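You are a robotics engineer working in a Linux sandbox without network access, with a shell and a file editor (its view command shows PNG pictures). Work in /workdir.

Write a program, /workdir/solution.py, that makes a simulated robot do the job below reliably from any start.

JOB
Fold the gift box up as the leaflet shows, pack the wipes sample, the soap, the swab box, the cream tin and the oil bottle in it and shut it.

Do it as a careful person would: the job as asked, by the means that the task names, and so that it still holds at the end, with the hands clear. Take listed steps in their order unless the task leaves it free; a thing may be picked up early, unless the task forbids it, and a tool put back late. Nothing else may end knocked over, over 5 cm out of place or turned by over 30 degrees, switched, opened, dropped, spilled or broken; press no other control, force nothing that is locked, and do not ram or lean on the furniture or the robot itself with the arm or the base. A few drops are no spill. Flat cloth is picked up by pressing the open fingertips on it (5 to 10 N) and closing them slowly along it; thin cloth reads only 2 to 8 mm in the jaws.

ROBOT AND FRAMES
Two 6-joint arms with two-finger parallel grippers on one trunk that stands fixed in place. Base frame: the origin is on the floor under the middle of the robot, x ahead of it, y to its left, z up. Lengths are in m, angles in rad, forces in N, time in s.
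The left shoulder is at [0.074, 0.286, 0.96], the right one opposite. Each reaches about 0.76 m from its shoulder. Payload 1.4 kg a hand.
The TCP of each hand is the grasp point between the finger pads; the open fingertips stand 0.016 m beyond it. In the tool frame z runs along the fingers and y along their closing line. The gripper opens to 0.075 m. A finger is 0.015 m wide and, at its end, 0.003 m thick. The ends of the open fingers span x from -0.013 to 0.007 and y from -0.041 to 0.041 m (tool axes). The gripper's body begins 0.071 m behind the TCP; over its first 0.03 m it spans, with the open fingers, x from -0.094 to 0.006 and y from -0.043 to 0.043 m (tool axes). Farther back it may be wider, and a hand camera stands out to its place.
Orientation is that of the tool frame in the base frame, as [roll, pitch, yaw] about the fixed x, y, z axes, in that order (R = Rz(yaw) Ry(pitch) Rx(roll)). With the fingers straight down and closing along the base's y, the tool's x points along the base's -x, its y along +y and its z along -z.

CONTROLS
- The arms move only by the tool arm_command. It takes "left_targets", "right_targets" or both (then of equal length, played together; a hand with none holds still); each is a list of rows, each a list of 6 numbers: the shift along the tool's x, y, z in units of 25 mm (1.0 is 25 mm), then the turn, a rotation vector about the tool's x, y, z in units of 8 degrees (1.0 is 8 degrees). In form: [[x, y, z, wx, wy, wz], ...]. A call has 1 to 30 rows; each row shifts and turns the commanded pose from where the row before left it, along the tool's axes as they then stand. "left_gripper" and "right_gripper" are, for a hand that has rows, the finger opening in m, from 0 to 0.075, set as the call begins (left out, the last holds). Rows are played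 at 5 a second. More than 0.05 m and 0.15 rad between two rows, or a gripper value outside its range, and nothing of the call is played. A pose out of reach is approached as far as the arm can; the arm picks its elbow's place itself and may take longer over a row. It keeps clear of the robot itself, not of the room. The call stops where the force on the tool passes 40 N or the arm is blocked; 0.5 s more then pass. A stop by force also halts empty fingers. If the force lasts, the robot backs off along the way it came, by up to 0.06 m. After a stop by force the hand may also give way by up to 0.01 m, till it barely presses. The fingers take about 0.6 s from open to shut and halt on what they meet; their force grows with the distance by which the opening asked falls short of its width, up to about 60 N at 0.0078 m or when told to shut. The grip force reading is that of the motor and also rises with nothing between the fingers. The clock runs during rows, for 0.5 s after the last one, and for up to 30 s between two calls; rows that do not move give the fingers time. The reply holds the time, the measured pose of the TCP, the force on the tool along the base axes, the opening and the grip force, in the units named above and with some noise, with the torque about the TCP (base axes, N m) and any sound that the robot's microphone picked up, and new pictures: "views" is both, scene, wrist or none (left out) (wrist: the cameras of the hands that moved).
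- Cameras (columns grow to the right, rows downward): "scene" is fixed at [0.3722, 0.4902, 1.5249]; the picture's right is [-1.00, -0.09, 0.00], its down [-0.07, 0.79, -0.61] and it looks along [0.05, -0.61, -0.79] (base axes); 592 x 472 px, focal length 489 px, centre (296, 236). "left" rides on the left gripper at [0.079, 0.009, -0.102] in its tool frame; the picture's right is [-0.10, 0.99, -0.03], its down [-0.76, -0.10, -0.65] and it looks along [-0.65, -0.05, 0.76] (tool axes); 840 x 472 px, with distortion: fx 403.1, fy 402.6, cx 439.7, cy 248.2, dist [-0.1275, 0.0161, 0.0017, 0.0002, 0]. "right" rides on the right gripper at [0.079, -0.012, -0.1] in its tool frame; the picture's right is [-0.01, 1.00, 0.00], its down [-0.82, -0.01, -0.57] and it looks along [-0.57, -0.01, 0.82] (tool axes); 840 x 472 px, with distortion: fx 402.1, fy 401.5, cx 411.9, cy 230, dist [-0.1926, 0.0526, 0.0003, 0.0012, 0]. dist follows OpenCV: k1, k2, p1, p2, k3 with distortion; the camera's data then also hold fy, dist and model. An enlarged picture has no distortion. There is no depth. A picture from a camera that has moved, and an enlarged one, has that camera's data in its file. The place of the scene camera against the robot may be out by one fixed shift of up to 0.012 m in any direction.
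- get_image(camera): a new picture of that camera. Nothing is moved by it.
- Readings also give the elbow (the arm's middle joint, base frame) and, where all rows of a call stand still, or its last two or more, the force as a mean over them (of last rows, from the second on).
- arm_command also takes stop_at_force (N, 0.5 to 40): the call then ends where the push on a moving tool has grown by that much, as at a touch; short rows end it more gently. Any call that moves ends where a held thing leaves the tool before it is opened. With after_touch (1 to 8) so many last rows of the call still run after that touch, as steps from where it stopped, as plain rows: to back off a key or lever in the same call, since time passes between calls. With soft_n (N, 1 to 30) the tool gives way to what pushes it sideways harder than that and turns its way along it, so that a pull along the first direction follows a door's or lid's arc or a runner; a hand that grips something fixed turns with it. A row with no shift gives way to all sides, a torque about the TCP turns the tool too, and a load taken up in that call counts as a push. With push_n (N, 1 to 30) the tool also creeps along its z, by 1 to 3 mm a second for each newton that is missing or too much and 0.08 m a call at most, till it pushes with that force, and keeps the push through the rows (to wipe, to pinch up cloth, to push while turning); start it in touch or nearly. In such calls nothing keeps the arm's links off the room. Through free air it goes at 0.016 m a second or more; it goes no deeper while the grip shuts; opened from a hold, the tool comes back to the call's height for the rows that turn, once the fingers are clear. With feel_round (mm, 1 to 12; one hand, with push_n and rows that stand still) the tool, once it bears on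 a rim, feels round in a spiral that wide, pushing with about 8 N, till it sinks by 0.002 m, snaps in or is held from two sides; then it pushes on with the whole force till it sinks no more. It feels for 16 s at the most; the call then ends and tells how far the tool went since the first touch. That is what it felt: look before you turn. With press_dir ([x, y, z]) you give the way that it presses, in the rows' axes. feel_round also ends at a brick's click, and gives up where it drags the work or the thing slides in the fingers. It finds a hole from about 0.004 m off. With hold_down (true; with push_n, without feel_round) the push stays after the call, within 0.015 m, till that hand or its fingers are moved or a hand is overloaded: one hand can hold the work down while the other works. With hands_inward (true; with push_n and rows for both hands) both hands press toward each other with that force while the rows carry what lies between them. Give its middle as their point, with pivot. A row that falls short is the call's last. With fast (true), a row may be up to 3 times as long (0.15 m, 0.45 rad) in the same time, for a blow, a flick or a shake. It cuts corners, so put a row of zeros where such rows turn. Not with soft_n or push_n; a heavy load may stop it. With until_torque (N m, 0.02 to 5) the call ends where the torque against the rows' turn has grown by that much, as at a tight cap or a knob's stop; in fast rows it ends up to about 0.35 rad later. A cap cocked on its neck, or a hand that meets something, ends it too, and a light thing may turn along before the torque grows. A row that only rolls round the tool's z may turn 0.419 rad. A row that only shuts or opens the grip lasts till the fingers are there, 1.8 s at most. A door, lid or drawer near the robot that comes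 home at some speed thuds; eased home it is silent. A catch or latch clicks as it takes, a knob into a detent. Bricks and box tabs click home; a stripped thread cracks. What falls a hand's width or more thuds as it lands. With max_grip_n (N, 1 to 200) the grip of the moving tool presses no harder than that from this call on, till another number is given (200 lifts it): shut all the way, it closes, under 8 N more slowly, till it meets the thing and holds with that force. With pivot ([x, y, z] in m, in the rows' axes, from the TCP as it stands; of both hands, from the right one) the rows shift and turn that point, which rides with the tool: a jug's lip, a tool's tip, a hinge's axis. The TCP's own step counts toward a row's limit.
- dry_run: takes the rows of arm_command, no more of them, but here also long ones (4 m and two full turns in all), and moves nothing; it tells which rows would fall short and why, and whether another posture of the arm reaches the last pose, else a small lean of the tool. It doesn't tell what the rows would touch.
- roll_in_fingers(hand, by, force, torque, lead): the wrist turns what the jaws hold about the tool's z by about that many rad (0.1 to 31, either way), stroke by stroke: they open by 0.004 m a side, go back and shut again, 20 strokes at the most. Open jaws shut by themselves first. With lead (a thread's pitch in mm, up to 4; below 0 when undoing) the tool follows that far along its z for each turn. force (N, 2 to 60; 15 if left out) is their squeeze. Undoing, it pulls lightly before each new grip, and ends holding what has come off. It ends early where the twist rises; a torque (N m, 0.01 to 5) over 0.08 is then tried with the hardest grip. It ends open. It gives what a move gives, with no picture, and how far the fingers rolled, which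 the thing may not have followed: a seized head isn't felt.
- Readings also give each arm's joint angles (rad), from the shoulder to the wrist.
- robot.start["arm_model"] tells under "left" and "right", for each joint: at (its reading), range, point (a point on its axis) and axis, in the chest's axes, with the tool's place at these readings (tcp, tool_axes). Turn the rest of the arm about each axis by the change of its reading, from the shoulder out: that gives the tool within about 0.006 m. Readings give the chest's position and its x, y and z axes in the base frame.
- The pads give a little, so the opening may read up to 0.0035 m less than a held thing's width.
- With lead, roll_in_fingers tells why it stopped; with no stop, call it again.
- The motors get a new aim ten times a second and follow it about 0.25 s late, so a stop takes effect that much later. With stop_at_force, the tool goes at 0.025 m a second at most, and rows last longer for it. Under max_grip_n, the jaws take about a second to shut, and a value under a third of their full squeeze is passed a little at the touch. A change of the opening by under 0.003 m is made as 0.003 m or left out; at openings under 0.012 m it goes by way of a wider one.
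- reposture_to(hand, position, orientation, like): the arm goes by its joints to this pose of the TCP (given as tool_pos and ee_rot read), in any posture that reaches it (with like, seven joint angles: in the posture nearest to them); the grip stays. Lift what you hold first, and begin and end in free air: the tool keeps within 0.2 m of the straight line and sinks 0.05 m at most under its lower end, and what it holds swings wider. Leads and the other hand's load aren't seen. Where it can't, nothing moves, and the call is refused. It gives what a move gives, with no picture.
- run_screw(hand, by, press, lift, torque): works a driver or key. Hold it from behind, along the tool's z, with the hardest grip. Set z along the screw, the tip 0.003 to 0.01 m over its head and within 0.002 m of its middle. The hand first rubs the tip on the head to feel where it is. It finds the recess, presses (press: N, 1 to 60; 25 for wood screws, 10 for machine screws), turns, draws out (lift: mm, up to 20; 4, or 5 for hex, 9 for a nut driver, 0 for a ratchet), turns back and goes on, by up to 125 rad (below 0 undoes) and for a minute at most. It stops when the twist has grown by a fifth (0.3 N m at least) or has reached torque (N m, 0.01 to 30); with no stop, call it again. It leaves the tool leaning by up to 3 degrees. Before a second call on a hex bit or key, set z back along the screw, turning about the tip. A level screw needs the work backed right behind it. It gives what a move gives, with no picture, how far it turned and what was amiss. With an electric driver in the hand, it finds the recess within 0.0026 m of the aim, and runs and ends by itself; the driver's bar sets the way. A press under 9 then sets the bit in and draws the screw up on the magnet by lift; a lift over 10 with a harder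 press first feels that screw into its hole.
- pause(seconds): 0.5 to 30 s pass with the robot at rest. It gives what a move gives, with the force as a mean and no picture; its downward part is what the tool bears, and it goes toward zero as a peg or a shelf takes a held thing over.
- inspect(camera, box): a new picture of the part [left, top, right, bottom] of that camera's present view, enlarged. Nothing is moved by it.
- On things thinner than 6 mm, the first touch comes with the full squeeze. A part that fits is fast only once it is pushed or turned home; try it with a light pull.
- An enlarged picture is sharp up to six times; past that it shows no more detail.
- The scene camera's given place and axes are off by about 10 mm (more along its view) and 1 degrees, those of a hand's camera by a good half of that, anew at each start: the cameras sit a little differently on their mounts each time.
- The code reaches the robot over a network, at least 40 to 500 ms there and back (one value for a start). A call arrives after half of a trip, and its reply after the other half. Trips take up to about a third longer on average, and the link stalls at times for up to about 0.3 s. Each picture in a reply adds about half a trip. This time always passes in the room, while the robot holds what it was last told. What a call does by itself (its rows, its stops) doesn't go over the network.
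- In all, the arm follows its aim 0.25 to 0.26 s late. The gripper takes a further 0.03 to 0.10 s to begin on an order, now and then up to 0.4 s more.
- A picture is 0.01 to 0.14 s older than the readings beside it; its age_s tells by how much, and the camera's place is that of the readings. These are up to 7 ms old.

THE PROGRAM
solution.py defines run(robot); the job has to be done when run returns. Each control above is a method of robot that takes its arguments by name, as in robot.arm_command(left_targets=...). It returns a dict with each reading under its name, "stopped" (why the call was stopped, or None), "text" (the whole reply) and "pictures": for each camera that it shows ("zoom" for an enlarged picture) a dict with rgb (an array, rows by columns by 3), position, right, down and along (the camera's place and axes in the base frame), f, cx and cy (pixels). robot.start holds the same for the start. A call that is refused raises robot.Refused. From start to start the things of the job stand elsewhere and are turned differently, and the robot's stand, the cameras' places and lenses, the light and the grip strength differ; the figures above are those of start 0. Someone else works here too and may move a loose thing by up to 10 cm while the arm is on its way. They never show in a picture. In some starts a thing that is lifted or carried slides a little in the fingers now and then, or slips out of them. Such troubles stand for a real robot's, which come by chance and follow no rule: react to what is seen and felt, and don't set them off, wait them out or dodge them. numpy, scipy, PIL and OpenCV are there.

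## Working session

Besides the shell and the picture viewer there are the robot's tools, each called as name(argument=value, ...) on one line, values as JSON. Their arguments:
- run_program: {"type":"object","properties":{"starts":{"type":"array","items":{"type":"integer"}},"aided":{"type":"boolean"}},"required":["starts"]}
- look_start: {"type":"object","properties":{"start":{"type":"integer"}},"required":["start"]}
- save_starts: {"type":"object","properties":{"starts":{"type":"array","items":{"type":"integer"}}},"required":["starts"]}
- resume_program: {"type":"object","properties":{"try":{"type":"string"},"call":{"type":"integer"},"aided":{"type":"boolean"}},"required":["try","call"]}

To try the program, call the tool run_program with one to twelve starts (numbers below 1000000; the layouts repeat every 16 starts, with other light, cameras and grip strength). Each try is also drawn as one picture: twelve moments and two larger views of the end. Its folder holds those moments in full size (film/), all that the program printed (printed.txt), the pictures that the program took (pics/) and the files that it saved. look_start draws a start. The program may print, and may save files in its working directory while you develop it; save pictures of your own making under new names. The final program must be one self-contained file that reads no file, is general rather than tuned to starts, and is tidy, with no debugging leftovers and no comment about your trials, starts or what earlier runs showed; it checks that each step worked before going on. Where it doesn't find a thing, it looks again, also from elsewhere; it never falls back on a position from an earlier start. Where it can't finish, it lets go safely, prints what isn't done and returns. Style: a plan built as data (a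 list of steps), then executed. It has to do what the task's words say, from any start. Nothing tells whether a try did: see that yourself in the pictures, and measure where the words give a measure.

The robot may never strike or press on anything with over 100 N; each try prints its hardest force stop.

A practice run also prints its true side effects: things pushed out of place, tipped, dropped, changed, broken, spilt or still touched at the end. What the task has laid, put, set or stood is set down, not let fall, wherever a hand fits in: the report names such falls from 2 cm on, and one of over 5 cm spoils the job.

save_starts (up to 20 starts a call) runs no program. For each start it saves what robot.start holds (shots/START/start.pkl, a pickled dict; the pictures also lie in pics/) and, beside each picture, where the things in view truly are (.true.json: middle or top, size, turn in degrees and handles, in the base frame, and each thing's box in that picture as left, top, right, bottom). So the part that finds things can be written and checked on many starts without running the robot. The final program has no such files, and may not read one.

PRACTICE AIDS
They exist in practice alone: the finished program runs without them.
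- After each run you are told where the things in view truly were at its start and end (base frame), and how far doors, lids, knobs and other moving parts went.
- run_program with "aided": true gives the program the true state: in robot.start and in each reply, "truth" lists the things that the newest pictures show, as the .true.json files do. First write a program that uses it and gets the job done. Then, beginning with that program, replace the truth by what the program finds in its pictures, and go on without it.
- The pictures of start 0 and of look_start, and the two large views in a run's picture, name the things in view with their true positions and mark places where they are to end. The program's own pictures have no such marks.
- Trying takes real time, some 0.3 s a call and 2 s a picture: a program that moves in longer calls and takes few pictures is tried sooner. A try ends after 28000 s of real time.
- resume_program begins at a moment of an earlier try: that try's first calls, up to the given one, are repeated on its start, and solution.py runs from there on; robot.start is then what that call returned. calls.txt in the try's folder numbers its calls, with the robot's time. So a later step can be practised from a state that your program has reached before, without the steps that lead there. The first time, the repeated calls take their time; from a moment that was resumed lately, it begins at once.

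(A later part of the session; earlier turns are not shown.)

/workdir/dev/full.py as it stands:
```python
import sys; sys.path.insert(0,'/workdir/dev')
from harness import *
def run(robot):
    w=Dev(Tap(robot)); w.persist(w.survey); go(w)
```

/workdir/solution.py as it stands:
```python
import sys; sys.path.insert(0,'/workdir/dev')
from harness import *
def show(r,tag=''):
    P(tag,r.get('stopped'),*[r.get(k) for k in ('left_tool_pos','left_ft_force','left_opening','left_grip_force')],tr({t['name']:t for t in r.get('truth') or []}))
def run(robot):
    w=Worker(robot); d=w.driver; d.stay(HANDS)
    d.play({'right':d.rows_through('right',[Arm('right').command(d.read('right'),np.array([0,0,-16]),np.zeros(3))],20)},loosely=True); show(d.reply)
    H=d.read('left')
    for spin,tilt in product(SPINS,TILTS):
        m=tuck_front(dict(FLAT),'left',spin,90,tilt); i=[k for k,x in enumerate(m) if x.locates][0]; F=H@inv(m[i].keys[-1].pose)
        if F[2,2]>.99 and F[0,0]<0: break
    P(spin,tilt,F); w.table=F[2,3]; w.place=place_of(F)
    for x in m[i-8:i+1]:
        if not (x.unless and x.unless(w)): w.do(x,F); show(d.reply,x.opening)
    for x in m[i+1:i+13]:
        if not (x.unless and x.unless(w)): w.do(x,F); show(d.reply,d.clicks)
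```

View /tmp/m.png

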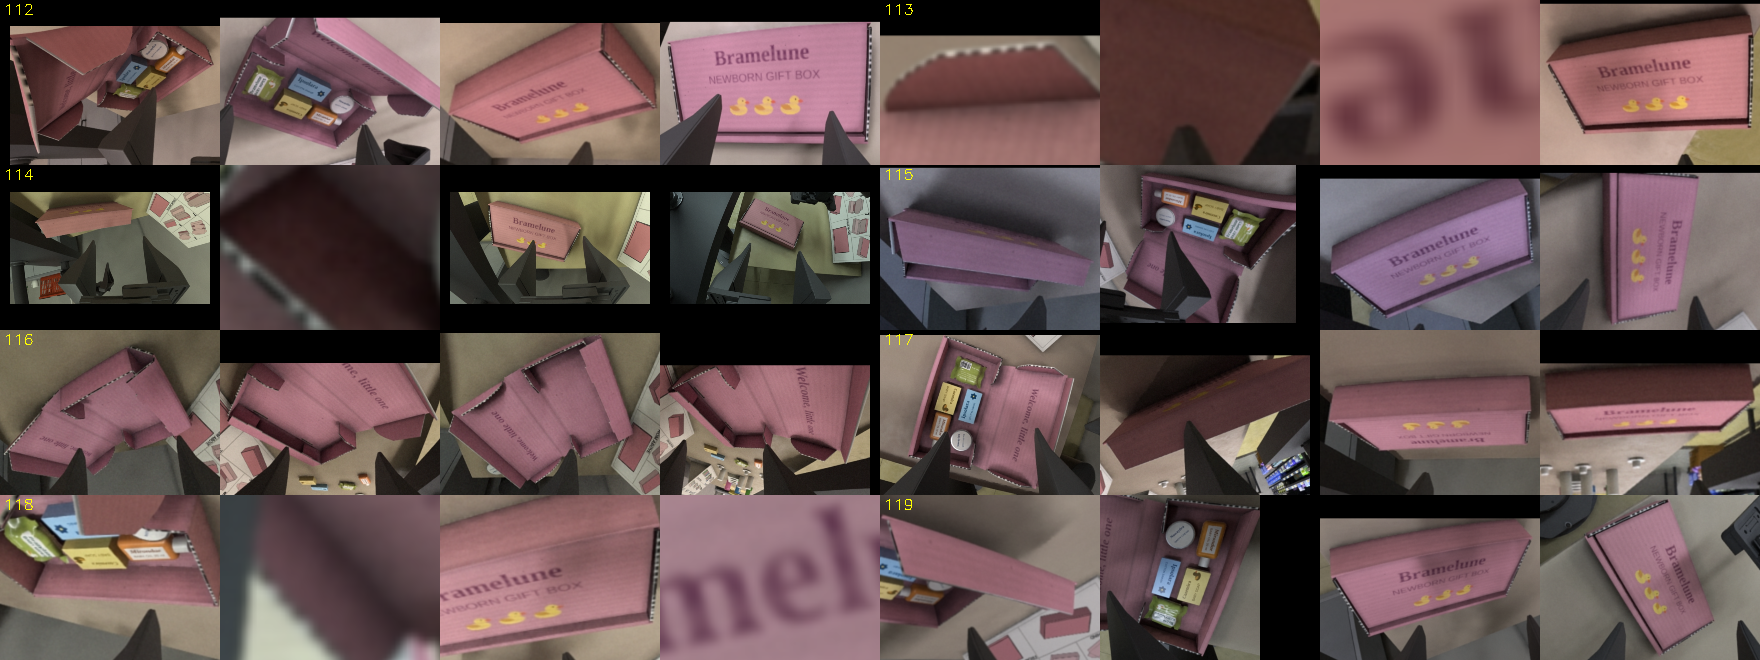

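```bash
cd /workdir && dev/build && cp dev/full.py solution.py
```

```text
(no output)
```

run_program(starts=[120,121,122,123,124,125,126,127], aided=true)

```text
start 120: the program ran to its end; ended at 2511 s after 1018 calls; force stops 0; side effects: none; picture: runs/094_start120/film.png
truly, at the start (base frame, m): gift box middle [0.485, 0.191, 0.749], turned 108.0 degrees; wipes sample middle [0.638, -0.014, 0.758], turned 174.0 degrees; gift box inside top [0.484, 0.19, 0.75], turned 108.0 degrees; soap middle [0.504, -0.229, 0.757], turned 45.0 degrees; swab box middle [0.553, -0.115, 0.756], turned 104.0 degrees; cream tin middle [0.461, -0.123, 0.756], turned -162.0 degrees; oil bottle middle [0.354, -0.14, 0.756], turned 111.0 degrees; gift box lid flap middle [0.252, 0.116, 0.749], turned to -0.0 degrees (shut 90.0, open 0.0); gift box lid middle [0.325, 0.139, 0.749], turned to 0.1 degrees (shut 90.0, open 0.0); gift box left lid wing middle [0.363, 0.011, 0.749], turned to 0.0 degrees (shut 90.0, open 0.0); gift box right lid wing middle [0.282, 0.266, 0.749], turned to 0.0 degrees (shut 90.0, open 0.0); gift box back wall middle [0.403, 0.164, 0.749], turned to -0.0 degrees (shut 90.0, open 0.0); gift box left back ear middle [0.447, 0.027, 0.749], turned to 0.0 degrees (shut 90.0, open 0.0); gift box right back ear middle [0.359, 0.301, 0.749], turned to 0.0 degrees (shut 90.0, open 0.0); gift box left side middle [0.529, 0.053, 0.749], turned to -0.0 degrees (shut 90.0, open 0.0); gift box right side middle [0.441, 0.328, 0.749], turned to -0.0 degrees (shut 90.0, open 0.0)
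truly, at the end (base frame, m): tub nozzle middle [0.41, 0.501, 0.76], turned -54.0 degrees; wipes roll middle [0.446, 0.675, 0.789], turned -127.0 degrees; wipes roll middle [0.501, 0.643, 0.789], turned -64.0 degrees; tub nozzle middle [0.541, 0.492, 0.76], turned -32.0 degrees
truly, parts that move: gift box lid flap turns from 90 (shut) to 0 (open) degrees: -0 at the start, -0 to 109.3 on the way, 83.8 at the end; gift box lid turns from 90 (shut) to 0 (open) degrees: 0.1 at the start, -0.6 to 95.7 on the way, 95.7 at the end; gift box left lid wing turns from 90 (shut) to 0 (open) degrees: 0 at the start, 0 to 162.5 on the way, 95.2 at the end; gift box right lid wing turns from 90 (shut) to 0 (open) degrees: 0 at the start, 0 to 163 on the way, 95.8 at the end; gift box back wall turns from 90 (shut) to 0 (open) degrees: -0 at the start, -0.4 to 90.7 on the way, 87.4 at the end; gift box left back ear turns from 90 (shut) to 0 (open) degrees: 0 at the start, -0.6 to 154.2 on the way, 89.5 at the end; gift box right back ear turns from 90 (shut) to 0 (open) degrees: 0 at the start, -0.8 to 156.6 on the way, 89.4 at the end; gift box left side turns from 90 (shut) to 0 (open) degrees: -0 at the start, -0 to 132.1 on the way, 89.8 at the end

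start 121: the program ran to its end; ended at 2645 s after 1144 calls; force stops 0; side effects: none; picture: runs/094_start121/film.png
truly, at the start (base frame, m): gift box middle [0.232, 0.374, 0.735], turned 117.0 degrees; wipes sample middle [0.474, 0.247, 0.744], turned 104.0 degrees; gift box inside top [0.23, 0.373, 0.736], turned 117.0 degrees; soap middle [0.296, -0.032, 0.743], turned -51.0 degrees; swab box middle [0.433, 0.181, 0.742], turned 135.0 degrees; cream tin middle [0.188, 0.14, 0.742], turned -153.0 degrees; oil bottle middle [0.333, 0.145, 0.742], turned 121.0 degrees; gift box front wall middle [0.309, 0.413, 0.735], turned to -0.1 degrees (shut 90.0, open 0.0); gift box back wall middle [0.154, 0.335, 0.735], turned to -0.0 degrees (shut 90.0, open 0.0); gift box wall top middle [0.332, 0.425, 0.735], turned to 0.0 degrees (shut 90.0, open 0.0); gift box left side middle [0.297, 0.245, 0.735], turned to -0.0 degrees (shut 90.0, open 0.0); gift box inner wall middle [0.355, 0.436, 0.735], turned to 0.0 degrees (shut 90.0, open 0.0); gift box left front ear middle [0.377, 0.286, 0.735], turned to -0.0 degrees (shut 90.0, open 0.0); gift box left back ear middle [0.22, 0.206, 0.735], turned to 0.0 degrees (shut 90.0, open 0.0); gift box right side middle [0.167, 0.502, 0.735], turned to -0.0 degrees (shut 90.0, open 0.0); gift box lid middle [0.082, 0.298, 0.735], turned to 0.1 degrees (shut 90.0, open 0.0)
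truly, at the end (base frame, m): gift box inside top [0.426, 0.12, 0.736], turned 153.0 degrees; tub nozzle middle [0.051, 0.675, 0.746], turned -54.0 degrees; tub nozzle middle [0.151, 0.761, 0.746], turned -60.0 degrees; wipes roll middle [0.03, 0.76, 0.775], turned -78.0 degrees; gift box right side middle [0.318, 0.176, 0.757], turned to 89.8 degrees (shut 90.0, open 0.0); gift box right lid wing middle [0.322, 0.168, 0.76], turned to 99.0 degrees (shut 90.0, open 0.0)
truly, parts that move: gift box front wall turns from 90 (shut) to 0 (open) degrees: -0.1 at the start, -3.5 to 91.7 on the way, 89.3 at the end; gift box back wall turns from 90 (shut) to 0 (open) degrees: -0 at the start, -3.4 to 90.6 on the way, 87.5 at the end; gift box wall top turns from 90 (shut) to 0 (open) degrees: 0 at the start, 0 to 98.1 on the way, 87.8 at the end; gift box left side turns from 90 (shut) to 0 (open) degrees: -0 at the start, -0 to 132.4 on the way, 89.8 at the end; gift box inner wall turns from 90 (shut) to 0 (open) degrees: 0 at the start, 0 to 108.6 on the way, 91.3 at the end; gift box left front ear turns from 90 (shut) to 0 (open) degrees: -0 at the start, -0 to 157.5 on the way, 89.6 at the end; gift box left back ear turns from 90 (shut) to 0 (open) degrees: 0 at the start, -1 to 151.2 on the way, 89.4 at the end; gift box right side turns from 90 (shut) to 0 (open) degrees: -0 at the start, -0.1 to 131.9 on the way, 89.8 at the end

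start 122: the program ran to its end; ended at 2167 s after 897 calls; force stops 0; side effects: none; picture: runs/094_start122/film.png
truly, at the start (base frame, m): gift box middle [0.395, 0.064, 0.74], turned -47.0 degrees; wipes sample middle [0.275, -0.168, 0.75], turned 165.0 degrees; gift box inside top [0.396, 0.066, 0.742], turned -47.0 degrees; soap middle [0.34, -0.23, 0.749], turned -90.0 degrees; swab box middle [0.426, -0.256, 0.748], turned -140.0 degrees; cream tin middle [0.249, -0.23, 0.748], turned -76.0 degrees; oil bottle middle [0.51, -0.246, 0.748], turned -93.0 degrees; gift box wall top middle [0.313, -0.012, 0.74], turned to 0.0 degrees (shut 90.0, open 0.0); gift box front wall middle [0.332, 0.005, 0.74], turned to -0.1 degrees (shut 90.0, open 0.0); gift box inner wall middle [0.294, -0.03, 0.74], turned to 0.0 degrees (shut 90.0, open 0.0); gift box left front ear middle [0.232, 0.109, 0.74], turned to -0.0 degrees (shut 90.0, open 0.0); gift box left side middle [0.297, 0.17, 0.74], turned to -0.0 degrees (shut 90.0, open 0.0); gift box back wall middle [0.459, 0.124, 0.74], turned to -0.0 degrees (shut 90.0, open 0.0); gift box left back ear middle [0.36, 0.228, 0.74], turned to 0.0 degrees (shut 90.0, open 0.0); gift box right front ear middle [0.428, -0.102, 0.74], turned to -0.0 degrees (shut 90.0, open 0.0); gift box right side middle [0.493, -0.041, 0.74], turned to -0.0 degrees (shut 90.0, open 0.0)
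truly, at the end (base frame, m): gift box inside top [0.409, -0.047, 0.742], turned 15.0 degrees; tub nozzle middle [0.49, 0.411, 0.752], turned -94.0 degrees
truly, parts that move: gift box wall top turns from 90 (shut) to 0 (open) degrees: 0 at the start, 0 to 98.1 on the way, 88.3 at the end; gift box front wall turns from 90 (shut) to 0 (open) degrees: -0.1 at the start, -3.9 to 92.9 on the way, 89.3 at the end; gift box inner wall turns from 90 (shut) to 0 (open) degrees: 0 at the start, 0 to 111.2 on the way, 90.8 at the end; gift box left front ear turns from 90 (shut) to 0 (open) degrees: -0 at the start, -1.8 to 148.9 on the way, 89.6 at the end; gift box left side turns from 90 (shut) to 0 (open) degrees: -0 at the start, -0.1 to 132.2 on the way, 89.8 at the end; gift box back wall turns from 90 (shut) to 0 (open) degrees: -0 at the start, -3.9 to 90.7 on the way, 87.4 at the end; gift box left back ear turns from 90 (shut) to 0 (open) degrees: 0 at the start, 0 to 157.9 on the way, 89.5 at the end; gift box right front ear turns from 90 (shut) to 0 (open) degrees: -0 at the start, -0 to 152.9 on the way, 89.6 at the end

start 123: the program ran to its end; ended at 2395 s after 935 calls; force stops 0; side effects: none; picture: runs/094_start123/film.png
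truly, at the start (base frame, m): gift box middle [0.465, 0.118, 0.734], turned 4.0 degrees; wipes sample middle [0.37, -0.156, 0.744], turned -147.0 degrees; gift box inside top [0.465, 0.12, 0.736], turned 4.0 degrees; soap middle [0.539, -0.197, 0.743], turned 61.0 degrees; swab box middle [0.269, -0.135, 0.742], turned -178.0 degrees; cream tin middle [0.5, -0.087, 0.742], turned 157.0 degrees; oil bottle middle [0.271, 0.061, 0.742], turned -46.0 degrees; gift box left side middle [0.322, 0.107, 0.734], turned to -0.0 degrees (shut 90.0, open 0.0); gift box left back ear middle [0.315, 0.193, 0.734], turned to 0.0 degrees (shut 90.0, open 0.0); gift box left front ear middle [0.329, 0.018, 0.735], turned to -0.0 degrees (shut 90.0, open 0.0); gift box inner wall middle [0.476, -0.02, 0.734], turned to 0.0 degrees (shut 90.0, open 0.0); gift box wall top middle [0.474, 0.006, 0.734], turned to 0.0 degrees (shut 90.0, open 0.0); gift box front wall middle [0.472, 0.031, 0.734], turned to -0.1 degrees (shut 90.0, open 0.0); gift box left lid wing middle [0.319, 0.278, 0.734], turned to 0.0 degrees (shut 90.0, open 0.0); gift box back wall middle [0.459, 0.204, 0.734], turned to -0.0 degrees (shut 90.0, open 0.0); gift box lid middle [0.452, 0.286, 0.734], turned to 0.1 degrees (shut 90.0, open 0.0)
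truly, at the end (base frame, m): gift box middle [0.342, 0.06, 0.734], turned -11.0 degrees
truly, parts that move: gift box left side turns from 90 (shut) to 0 (open) degrees: -0 at the start, -0.1 to 132.2 on the way, 89 at the end; gift box left back ear turns from 90 (shut) to 0 (open) degrees: 0 at the start, -1.6 to 155.5 on the way, 89.4 at the end; gift box left front ear turns from 90 (shut) to 0 (open) degrees: -0 at the start, -0 to 152.2 on the way, 89.6 at the end; gift box inner wall turns from 90 (shut) to 0 (open) degrees: 0 at the start, 0 to 111 on the way, 91.5 at the end; gift box wall top turns from 90 (shut) to 0 (open) degrees: 0 at the start, 0 to 98.4 on the way, 87.6 at the end; gift box front wall turns from 90 (shut) to 0 (open) degrees: -0.1 at the start, -4.7 to 92.1 on the way, 89.3 at the end; gift box left lid wing turns from 90 (shut) to 0 (open) degrees: 0 at the start, 0 to 162 on the way, 95.7 at the end; gift box back wall turns from 90 (shut) to 0 (open) degrees: -0 at the start, -0.3 to 90.7 on the way, 87.4 at the end

start 124: the program ran to its end; ended at 2103 s after 850 calls; force stops 0; side effects: none; picture: runs/094_start124/film.png
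truly, at the start (base frame, m): gift box middle [0.418, 0.302, 0.743], turned -73.0 degrees; wipes sample middle [0.454, -0.078, 0.752], turned 75.0 degrees; gift box inside top [0.42, 0.302, 0.744], turned -73.0 degrees; soap middle [0.464, 0.017, 0.751], turned 16.0 degrees; swab box middle [0.276, -0.136, 0.75], turned -108.0 degrees; cream tin middle [0.353, -0.214, 0.75], turned -71.0 degrees; oil bottle middle [0.36, 0.036, 0.75], turned 110.0 degrees; gift box front wall middle [0.335, 0.276, 0.743], turned to -0.1 degrees (shut 90.0, open 0.0); gift box wall top middle [0.31, 0.268, 0.743], turned to 0.0 degrees (shut 90.0, open 0.0); gift box inner wall middle [0.286, 0.26, 0.743], turned to 0.0 degrees (shut 90.0, open 0.0); gift box right front ear middle [0.376, 0.138, 0.743], turned to -0.0 degrees (shut 90.0, open 0.0); gift box right side middle [0.461, 0.164, 0.743], turned to -0.0 degrees (shut 90.0, open 0.0); gift box back wall middle [0.501, 0.328, 0.743], turned to -0.0 degrees (shut 90.0, open 0.0); gift box right back ear middle [0.543, 0.19, 0.743], turned to 0.0 degrees (shut 90.0, open 0.0); gift box left front ear middle [0.29, 0.412, 0.743], turned to -0.0 degrees (shut 90.0, open 0.0); gift box left side middle [0.375, 0.439, 0.743], turned to -0.0 degrees (shut 90.0, open 0.0)
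truly, at the end (base frame, m): tub nozzle middle [0.361, 0.538, 0.754], turned -65.0 degrees; gift box back wall middle [0.358, 0.175, 0.765], turned to 87.4 degrees (shut 90.0, open 0.0); gift box left lid wing middle [0.235, 0.132, 0.768], turned to 93.3 degrees (shut 90.0, open 0.0); gift box left side middle [0.229, 0.128, 0.765], turned to 89.8 degrees (shut 90.0, open 0.0)
truly, parts that move: gift box front wall turns from 90 (shut) to 0 (open) degrees: -0.1 at the start, -0.1 to 92.1 on the way, 89.3 at the end; gift box wall top turns from 90 (shut) to 0 (open) degrees: 0 at the start, 0 to 98.3 on the way, 87.4 at the end; gift box inner wall turns from 90 (shut) to 0 (open) degrees: 0 at the start, 0 to 111.1 on the way, 91.7 at the end; gift box right front ear turns from 90 (shut) to 0 (open) degrees: -0 at the start, -4.3 to 156.5 on the way, 89.6 at the end; gift box right side turns from 90 (shut) to 0 (open) degrees: -0 at the start, -0.1 to 131.8 on the way, 90 at the end; gift box back wall turns from 90 (shut) to 0 (open) degrees: -0 at the start, -3.6 to 90.7 on the way, 87.4 at the end; gift box right back ear turns from 90 (shut) to 0 (open) degrees: 0 at the start, 0 to 156.8 on the way, 89.4 at the end; gift box left front ear turns from 90 (shut) to 0 (open) degrees: -0 at the start, -1.1 to 153.6 on the way, 89.6 at the end

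start 125: the program ran to its end; ended at 2420 s after 947 calls; force stops 0; side effects: none; picture: runs/094_start125/film.png
truly, at the start (base frame, m): gift box middle [0.291, 0.201, 0.738], turned 73.0 degrees; wipes sample middle [0.411, -0.113, 0.748], turned -112.0 degrees; gift box inside top [0.289, 0.201, 0.74], turned 73.0 degrees; soap middle [0.268, -0.093, 0.747], turned -177.0 degrees; swab box middle [0.544, 0.1, 0.746], turned 82.0 degrees; cream tin middle [0.328, -0.17, 0.746], turned 130.0 degrees; oil bottle middle [0.565, -0.001, 0.746], turned -36.0 degrees; gift box front wall middle [0.373, 0.175, 0.738], turned to -0.1 degrees (shut 90.0, open 0.0); gift box wall top middle [0.398, 0.167, 0.738], turned to 0.0 degrees (shut 90.0, open 0.0); gift box inner wall middle [0.422, 0.16, 0.738], turned to 0.0 degrees (shut 90.0, open 0.0); gift box right front ear middle [0.419, 0.312, 0.738], turned to -0.0 degrees (shut 90.0, open 0.0); gift box right side middle [0.333, 0.339, 0.738], turned to -0.0 degrees (shut 90.0, open 0.0); gift box back wall middle [0.208, 0.227, 0.738], turned to -0.0 degrees (shut 90.0, open 0.0); gift box left front ear middle [0.333, 0.037, 0.738], turned to -0.0 degrees (shut 90.0, open 0.0); gift box left side middle [0.248, 0.063, 0.738], turned to -0.0 degrees (shut 90.0, open 0.0); gift box right back ear middle [0.251, 0.364, 0.738], turned to 0.0 degrees (shut 90.0, open 0.0)
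truly, at the end (base frame, m): gift box middle [0.354, 0.179, 0.738], turned -156.0 degrees; gift box inside top [0.355, 0.177, 0.74], turned -156.0 degrees; tub nozzle middle [0.246, 0.611, 0.75], turned -122.0 degrees; tub nozzle middle [0.322, 0.591, 0.75], turned -126.0 degrees; wipes roll middle [0.171, 0.735, 0.778], turned -44.0 degrees; wipes roll middle [0.34, 0.713, 0.778], turned -38.0 degrees; wipes roll middle [0.288, 0.753, 0.778], turned -81.0 degrees; tub nozzle middle [0.42, 0.648, 0.75], turned -46.0 degrees; gift box wall top middle [0.33, 0.235, 0.783], turned to 88.1 degrees (shut 90.0, open 0.0); gift box front wall middle [0.328, 0.238, 0.761], turned to 89.3 degrees (shut 90.0, open 0.0); gift box inner wall middle [0.331, 0.231, 0.761], turned to 91.0 degrees (shut 90.0, open 0.0); gift box lid flap middle [0.333, 0.227, 0.758], turned to 83.8 degrees (shut 90.0, open 0.0); gift box lid middle [0.357, 0.173, 0.78], turned to 95.8 degrees (shut 90.0, open 0.0); gift box right side middle [0.243, 0.13, 0.761], turned to 89.8 degrees (shut 90.0, open 0.0); gift box right lid wing middle [0.251, 0.128, 0.763], turned to 95.1 degrees (shut 90.0, open 0.0); gift box left side middle [0.466, 0.228, 0.761], turned to 89.8 degrees (shut 90.0, open 0.0)
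truly, parts that move: gift box front wall turns from 90 (shut) to 0 (open) degrees: -0.1 at the start, -4.2 to 90 on the way, 89.3 at the end; gift box wall top turns from 90 (shut) to 0 (open) degrees: 0 at the start, 0 to 97.4 on the way, 88.1 at the end; gift box inner wall turns from 90 (shut) to 0 (open) degrees: 0 at the start, 0 to 111.2 on the way, 91 at the end; gift box right front ear turns from 90 (shut) to 0 (open) degrees: -0 at the start, -1.7 to 153 on the way, 89.6 at the end; gift box right side turns from 90 (shut) to 0 (open) degrees: -0 at the start, -0.1 to 132.1 on the way, 89.8 at the end; gift box back wall turns from 90 (shut) to 0 (open) degrees: -0 at the start, -3.5 to 90.7 on the way, 87.4 at the end; gift box left front ear turns from 90 (shut) to 0 (open) degrees: -0 at the start, -0 to 152.5 on the way, 89.6 at the end; gift box left side turns from 90 (shut) to 0 (open) degrees: -0 at the start, -0.1 to 131.8 on the way, 89.8 at the end

start 126: the program ran to its end; ended at 2507 s after 947 calls; force stops 0; side effects: none; picture: runs/094_start126/film.png
truly, at the start (base frame, m): gift box middle [0.397, 0.2, 0.747], turned 14.0 degrees; wipes sample middle [0.423, -0.127, 0.757], turned -44.0 degrees; gift box inside top [0.397, 0.202, 0.749], turned 14.0 degrees; soap middle [0.52, -0.026, 0.756], turned -124.0 degrees; swab box middle [0.303, -0.174, 0.755], turned 9.0 degrees; cream tin middle [0.265, -0.075, 0.755], turned -137.0 degrees; oil bottle middle [0.384, -0.035, 0.755], turned -158.0 degrees; gift box left side middle [0.258, 0.164, 0.747], turned to -0.0 degrees (shut 90.0, open 0.0); gift box left front ear middle [0.28, 0.078, 0.747], turned to -0.0 degrees (shut 90.0, open 0.0); gift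 box front wall middle [0.419, 0.116, 0.747], turned to -0.1 degrees (shut 90.0, open 0.0); gift box inner wall middle [0.432, 0.067, 0.747], turned to 0.0 degrees (shut 90.0, open 0.0); gift box wall top middle [0.425, 0.091, 0.747], turned to 0.0 degrees (shut 90.0, open 0.0); gift box left back ear middle [0.237, 0.248, 0.747], turned to 0.0 degrees (shut 90.0, open 0.0); gift box back wall middle [0.376, 0.284, 0.747], turned to -0.0 degrees (shut 90.0, open 0.0); gift box left lid wing middle [0.225, 0.332, 0.747], turned to 0.0 degrees (shut 90.0, open 0.0); gift box lid middle [0.355, 0.363, 0.747], turned to 0.1 degrees (shut 90.0, open 0.0)
truly, at the end (base frame, m): gift box middle [0.323, 0.089, 0.747], turned -5.0 degrees; gift box inside top [0.323, 0.091, 0.749], turned -5.0 degrees; wipes roll middle [0.355, 0.626, 0.787], turned -48.0 degrees; tub nozzle middle [0.488, 0.542, 0.759], turned -32.0 degrees; wipes roll middle [0.535, 0.653, 0.787], turned -102.0 degrees
truly, parts that move: gift box left side turns from 90 (shut) to 0 (open) degrees: -0 at the start, -0.1 to 132 on the way, 89.8 at the end; gift box left front ear turns from 90 (shut) to 0 (open) degrees: -0 at the start, -0 to 152.1 on the way, 89.6 at the end; gift box front wall turns from 90 (shut) to 0 (open) degrees: -0.1 at the start, -4 to 91.3 on the way, 89.3 at the end; gift box inner wall turns from 90 (shut) to 0 (open) degrees: 0 at the start, 0 to 111.3 on the way, 90.9 at the end; gift box wall top turns from 90 (shut) to 0 (open) degrees: 0 at the start, 0 to 97.9 on the way, 88.2 at the end; gift box left back ear turns from 90 (shut) to 0 (open) degrees: 0 at the start, -1.6 to 155.2 on the way, 89.4 at the end; gift box back wall turns from 90 (shut) to 0 (open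) degrees: -0 at the start, -0.3 to 90.7 on the way, 87.4 at the end; gift box left lid wing turns from 90 (shut) to 0 (open) degrees: 0 at the start, 0 to 161.5 on the way, 95.4 at the end

start 127: the program ran to its end; ended at 2375 s after 1067 calls; force stops 0; side effects: none; picture: runs/094_start127/film.png
truly, at the start (base frame, m): gift box middle [0.504, 0.162, 0.74], turned -27.0 degrees; wipes sample middle [0.599, -0.13, 0.75], turned 57.0 degrees; gift box inside top [0.505, 0.163, 0.742], turned -27.0 degrees; soap middle [0.446, -0.121, 0.749], turned 105.0 degrees; swab box middle [0.428, -0.211, 0.748], turned 97.0 degrees; cream tin middle [0.283, -0.092, 0.748], turned -160.0 degrees; oil bottle middle [0.389, -0.02, 0.748], turned 103.0 degrees; gift box left front ear middle [0.335, 0.147, 0.741], turned to -0.0 degrees (shut 90.0, open 0.0); gift box left side middle [0.375, 0.227, 0.74], turned to -0.0 degrees (shut 90.0, open 0.0); gift box left back ear middle [0.414, 0.304, 0.74], turned to 0.0 degrees (shut 90.0, open 0.0); gift box front wall middle [0.465, 0.084, 0.74], turned to -0.1 degrees (shut 90.0, open 0.0); gift box wall top middle [0.453, 0.061, 0.74], turned to 0.0 degrees (shut 90.0, open 0.0); gift box inner wall middle [0.441, 0.039, 0.74], turned to 0.0 degrees (shut 90.0, open 0.0); gift box back wall middle [0.543, 0.239, 0.74], turned to -0.0 degrees (shut 90.0, open 0.0); gift box left lid wing middle [0.462, 0.375, 0.74], turned to 0.0 degrees (shut 90.0, open 0.0); gift box lid middle [0.58, 0.312, 0.74], turned to 0.1 degrees (shut 90.0, open 0.0)
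truly, at the end (base frame, m): gift box middle [0.344, -0.06, 0.74], turned -21.0 degrees; gift box inside top [0.345, -0.058, 0.742], turned -21.0 degrees; tub nozzle middle [0.452, 0.49, 0.752], turned -100.0 degrees
truly, parts that move: gift box left front ear turns from 90 (shut) to 0 (open) degrees: -0 at the start, -4.9 to 150.6 on the way, 89.6 at the end; gift box left side turns from 90 (shut) to 0 (open) degrees: -0 at the start, -0.1 to 132.1 on the way, 89.8 at the end; gift box left back ear turns from 90 (shut) to 0 (open) degrees: 0 at the start, 0 to 157.1 on the way, 89.5 at the end; gift box front wall turns from 90 (shut) to 0 (open) degrees: -0.1 at the start, -0.1 to 90 on the way, 89.3 at the end; gift box wall top turns from 90 (shut) to 0 (open) degrees: 0 at the start, 0 to 98 on the way, 88.2 at the end; gift box inner wall turns from 90 (shut) to 0 (open) degrees: 0 at the start, 0 to 111.1 on the way, 90.9 at the end; gift box back wall turns from 90 (shut) to 0 (open) degrees: -0 at the start, -3.9 to 90.7 on the way, 87.4 at the end; gift box left lid wing turns from 90 (shut) to 0 (open) degrees: 0 at the start, 0 to 163.6 on the way, 96.2 at the end
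```

```bash
cd /workdir; grep "^T\|FAILED\|^S end" runs/094*/out.txt | cut -c10-170
```

```text
start120/out.txt:T   trouble: the fingers do not hold what they should
start120/out.txt:S 769-786 wipes sample pack [518,53,32]  FAILED
start120/out.txt:T   trouble: the wipes sample is not where it was
start120/out.txt:S 786-840 wipes sample pack [482,187,12]  FAILED
start120/out.txt:S end [] clock 2511.1 real 2522 cpu 274 MB 303
start121/out.txt:T   trouble: the wipes sample is not where it was
start121/out.txt:S 92-125 ls bend [227,371,117] flap=138 FAILED
start121/out.txt:T   trouble: the cream tin is not where it was
start121/out.txt:S 125-150 ls bend [229,371,117]  FAILED
start121/out.txt:S 849-874 rw crease [495,191,144] rw=87 FAILED
start121/out.txt:S 952-973 bw push [496,190,133] bw=34 rw=99 FAILED
start121/out.txt:S end [] clock 2645.1 real 2720 cpu 311 MB 301
start122/out.txt:T   trouble: the card does not give way
start122/out.txt:S 497-521 fw tuck [445,86,-34] fw=54 wt=57 iw=-4 ls=83 FAILED
start122/out.txt:S end [] clock 2166.7 real 2219 cpu 238 MB 303
start123/out.txt:T   trouble: a pose is out of reach
start123/out.txt:S 91-137 rs bend [328,163,17]  FAILED
start123/out.txt:T   trouble: the oil bottle is not where it was
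start123/out.txt:S 834-851 oil bottle pack [329,68,-38]  FAILED
start123/out.txt:T   trouble: the box has been moved
start123/out.txt:S 874-900 lid shut [350,71,-10]  FAILED
start123/out.txt:S end [] clock 2394.7 real 2354 cpu 262 MB 301
start124/out.txt:S end [] clock 2102.9 real 2146 cpu 225 MB 314
start125/out.txt:S end [] clock 2419.6 real 2458 cpu 281 MB 301
start126/out.txt:T   trouble: the oil bottle is not where it was
start126/out.txt:S 857-877 oil bottle pack [316,99,-23]  FAILED
start126/out.txt:S end [] clock 2506.5 real 2465 cpu 244 MB 303
start127/out.txt:T   trouble: there is no room for it
start127/out.txt:S 90-162 rs bend [381,167,-24]  FAILED
start127/out.txt:S end [] clock 2374.8 real 2448 cpu 301 MB 307
```

```bash
cd /workdir && dev/step 094_start120 'wipes.*FAILED' 30 2 | cut -c1-130; dev/step 094_start121 'ls bend.*FAILED' 30 2 'gift|look|^M|^T' | cut -c1-130; dev/step 094_start122 'tuck.*FAILED' 12 | cut -c1-130; dev/step '094_start12[36]' '(oil|lid).*FAILED' 9 | cut -c1-130;  dev/step '094_start12[37]' 'rs bend' 90 2 '^[MTS]'| cut -c1-130
```

```text
094_start120
 way right [-36,-8,50] z [-7,-1,7] y [-7,1,-7] q [29,55,-16,10,-13,33]
 gift wipes sample [644,-13,-1] true [646,-16,174] 0 [0.747, 0.769]
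 way right [0,0,14] z [-7,-1,7] y [-7,1,-7] q [27,67,-33,13,-11,30]
 777 0 r d[4,4,13] 3deg F[0,-2,-7] o74.7 g0 [509,54,750,31,1]
 778 1 r d[4,1,13] 3deg F[1,-2,-7] o0.0 g0 [508,54,753,32,4]
T trouble: the fingers do not hold what they should
 look 786 2 0.79 err [1,0,0] wt=5 iw=-4
S 769-786 wipes sample pack [518,53,32] FAILED
094_start120
M slide right [518,53,32] -> [478,113,12] 2s
 way right [-121,0,28] z [0,-3,9] y [0,-9,-3] q [36,49,-13,54,21,-84]
 hover [-0.5 -0.5 -0.2]
 790 1 r d[2,-1,3] 1deg F[0,0,0] o30.3 g0 bw=45 [508,53,749,32,0]
 791 2 r d[1,-2,2] 0deg F[1,0,0] o2.4 g25 [510,54,749,32,0]
 792 3 r d[-1,-2,2] 0deg F[1,1,-1] o2.4 g24 [470,112,749,13,0]
 793 4 r d[0,-1,-5] 1deg F[0,0,0] o30.3 g0
 look 799 2 0.86 err [2,-1,0] wt=5 iw=-4
M slide left [481,111,13] -> [481,191,13] 3s
 way left [-122,0,28] z [0,0,10] y [0,10,0] q [-40,40,5,46,0,37]
 hover [-2.6 0.5 -0.3]
 805 1 l d[0,-1,4] 0deg F[0,-1,0] o30.3 g0
 806 2 l d[0,0,1] 0deg F[0,-1,0] o2.4 g25
 807 3 l d[0,-5,0] 0deg F[1,1,-1] o2.4 g25 [473,185,749,12,0]
 808 4 l d[-1,0,-2] 0deg F[1,-1,0] o30.3 g0
 look 814 2 0.87 err [1,2,0] wt=5 iw=-4
 way left [-36,0,47] z [-7,0,7] y [-7,0,-7] q [-29,59,-24,14,9,-11]
 gift wipes sample [656,10,-17] true [655,10,164] 0 [0.747, 0.769]
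 way left [0,0,10] z [-7,0,7] y [-7,0,-7] q [-27,74,-46,20,7,-8]
 821 0 l d[0,-1,0] 0deg F[2,-1,0] o74.4 g0
 822 1 l d[0,-2,-2] 0deg F[0,0,-1] o51.9 g7
 823 2 l d[-3,2,-15] 1deg F[2,-1,0] o51.9 g7
 way left [0,0,10] z [-7,0,7] y [-7,0,-7] q [-43,37,27,-8,27,-33]
 826 1 l d[-3,4,-4] 1deg F[0,0,0] o51.9 g7
 827 2 l d[0,2,-2] 1deg F[-1,1,0] o57.9 g0
 gift wipes sample [432,40,-180] true [431,38,178] 0 [0.747, 0.769]
T trouble: the wipes sample is not where it was
 look 840 2 0.87 err [0,2,0] wt=5
S 786-840 wipes sample pack [482,187,12] FAILED
094_start121
M slide left [230,372,117] -> [270,332,117] 7s
 gift oil bottle [328,142,123] true [330,142,121] 0 [0.733, 0.751]
 gift oil bottle [302,615,-171] true [305,614,-169] 0 [0.733, 0.751]
M aside oil bottle [330,142,123] [302,615,-171]
 gift wipes sample [537,253,-81] true [536,255,101] 0 [0.733, 0.755]
T trouble: the wipes sample is not where it was
 look 119 2 0.62 UNSURE err [-2,0,0]
 look 125 4 0.63 UNSURE err [-2,-1,0] flap=138
094_start121
M slide left [227,371,117] -> [267,331,117] 4s
 gift cream tin [185,137,0] true [185,138,-153] 0 [0.733, 0.751]
T trouble: the cream tin is not where it was
 look 144 2 0.62 UNSURE err [-1,0,0] flap=138
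 look 150 4 0.59 UNSURE err [0,0,0] flap=138
094_start122
 way right [0,-150,75] z [0,-7,7] y [10,0,0] q [39,12,66,-29,12,-105]
 hover [-1.2 0.5 -0. ]
 505 2 l d[-2,2,-2] 0deg F[0,-2,-18] o0.0 g41
 508 3 r d[1,1,1] 0deg F[0,0,0] o44.9 g0
 509 4 r d[0,4,8] 1deg F[1,5,-2] o45.2 g1 fw=88 wt=51 lfe=97 rfe=98
 510 5 r d[1,5,10] 2deg F[1,4,-9] o44.9 g0 fw=93 wt=58 lfe=107 rfe=106
 511 6 r d[3,4,19] 2deg F[2,3,-22] o44.9 g0 wt=66 iw=6 ls=82 lfe=110 rfe=110
T trouble: the card does not give way
 look 521 2 0.82 err [1,-2,0] iw=-6
S 497-521 fw tuck [445,86,-34] fw=54 wt=57 iw=-4 ls=83 FAILED
094_start123
 way right [-28,0,52] z [-5,0,8] y [-8,0,-5] q [-2,42,2,52,34,-97]
 gift oil bottle [531,-234,96] true [533,-231,94] 0 [0.733, 0.751]
T trouble: the oil bottle is not where it was
 look 851 2 0.82 err [-1,0,0]
S 834-851 oil bottle pack [329,68,-38] FAILED
094_start123
 878 1 r d[0,-2,1] 0deg F[1,0,0] o29.9 g0
 879 2 r d[0,0,1] 0deg F[0,0,0] o2.3 g25
 880 3 r d[-1,-1,1] 1deg F[1,1,0] o2.3 g25 [344,66,734,-11,0]
 881 4 r d[-1,1,-2] 0deg F[-2,-3,1] o30.4 g0
 look 887 2 0.82 err [-1,3,0]
 way left [0,257,81] z [0,7,7] y [-10,0,0] q [19,54,-14,77,-38,39]
T trouble: the box has been moved
 look 900 2 0.82 err [-1,3,0]
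S 874-900 lid shut [350,71,-10] FAILED
094_start126
 way left [-36,0,47] z [-7,0,7] y [-7,0,-7] q [-37,46,-5,45,-45,81]
 gift oil bottle [273,-52,-126] true [274,-50,-125] 0 [0.746, 0.764]
T trouble: the oil bottle is not where it was
 look 877 2 0.89 err [-1,-1,0]
S 857-877 oil bottle pack [316,99,-23] FAILED
094_start123
M slide left [471,121,5] -> [331,161,5] 6s
M aside oil bottle [278,64,-45] [464,-223,93]
M slide left [364,156,12] -> [304,156,12] 5s
T trouble: a pose is out of reach
S 91-137 rs bend [328,163,17] FAILED
094_start123
S 137-152 rs bend [326,164,17] rfe=16
094_start127
M slide left [515,156,-27] -> [355,176,-27] 5s
M aside oil bottle [399,-24,102] [508,-253,78]
M slide left [382,168,-24] -> [302,-92,-24] 4s
M aside cream tin [293,-95,0] [566,-244,-95]
M aside swab box [438,-216,-84] [581,444,15]
M aside soap [455,-125,-75] [455,-125,-75]
T trouble: there is no room for it
S 90-162 rs bend [381,167,-24] FAILED
094_start127
M slide left [381,167,-24] -> [361,207,-24] 4s
M aside swab box [581,444,15] [558,476,-22]
M slide left [375,197,-22] -> [355,197,-22] 8s
M slide left [362,196,-21] -> [302,-104,-21] 4s
M aside soap [455,-125,-75] [619,404,45]
M slide right [308,-3,-24] -> [288,-83,-24] 4s
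S 162-271 rs bend [294,-69,-23] rbe=14
```

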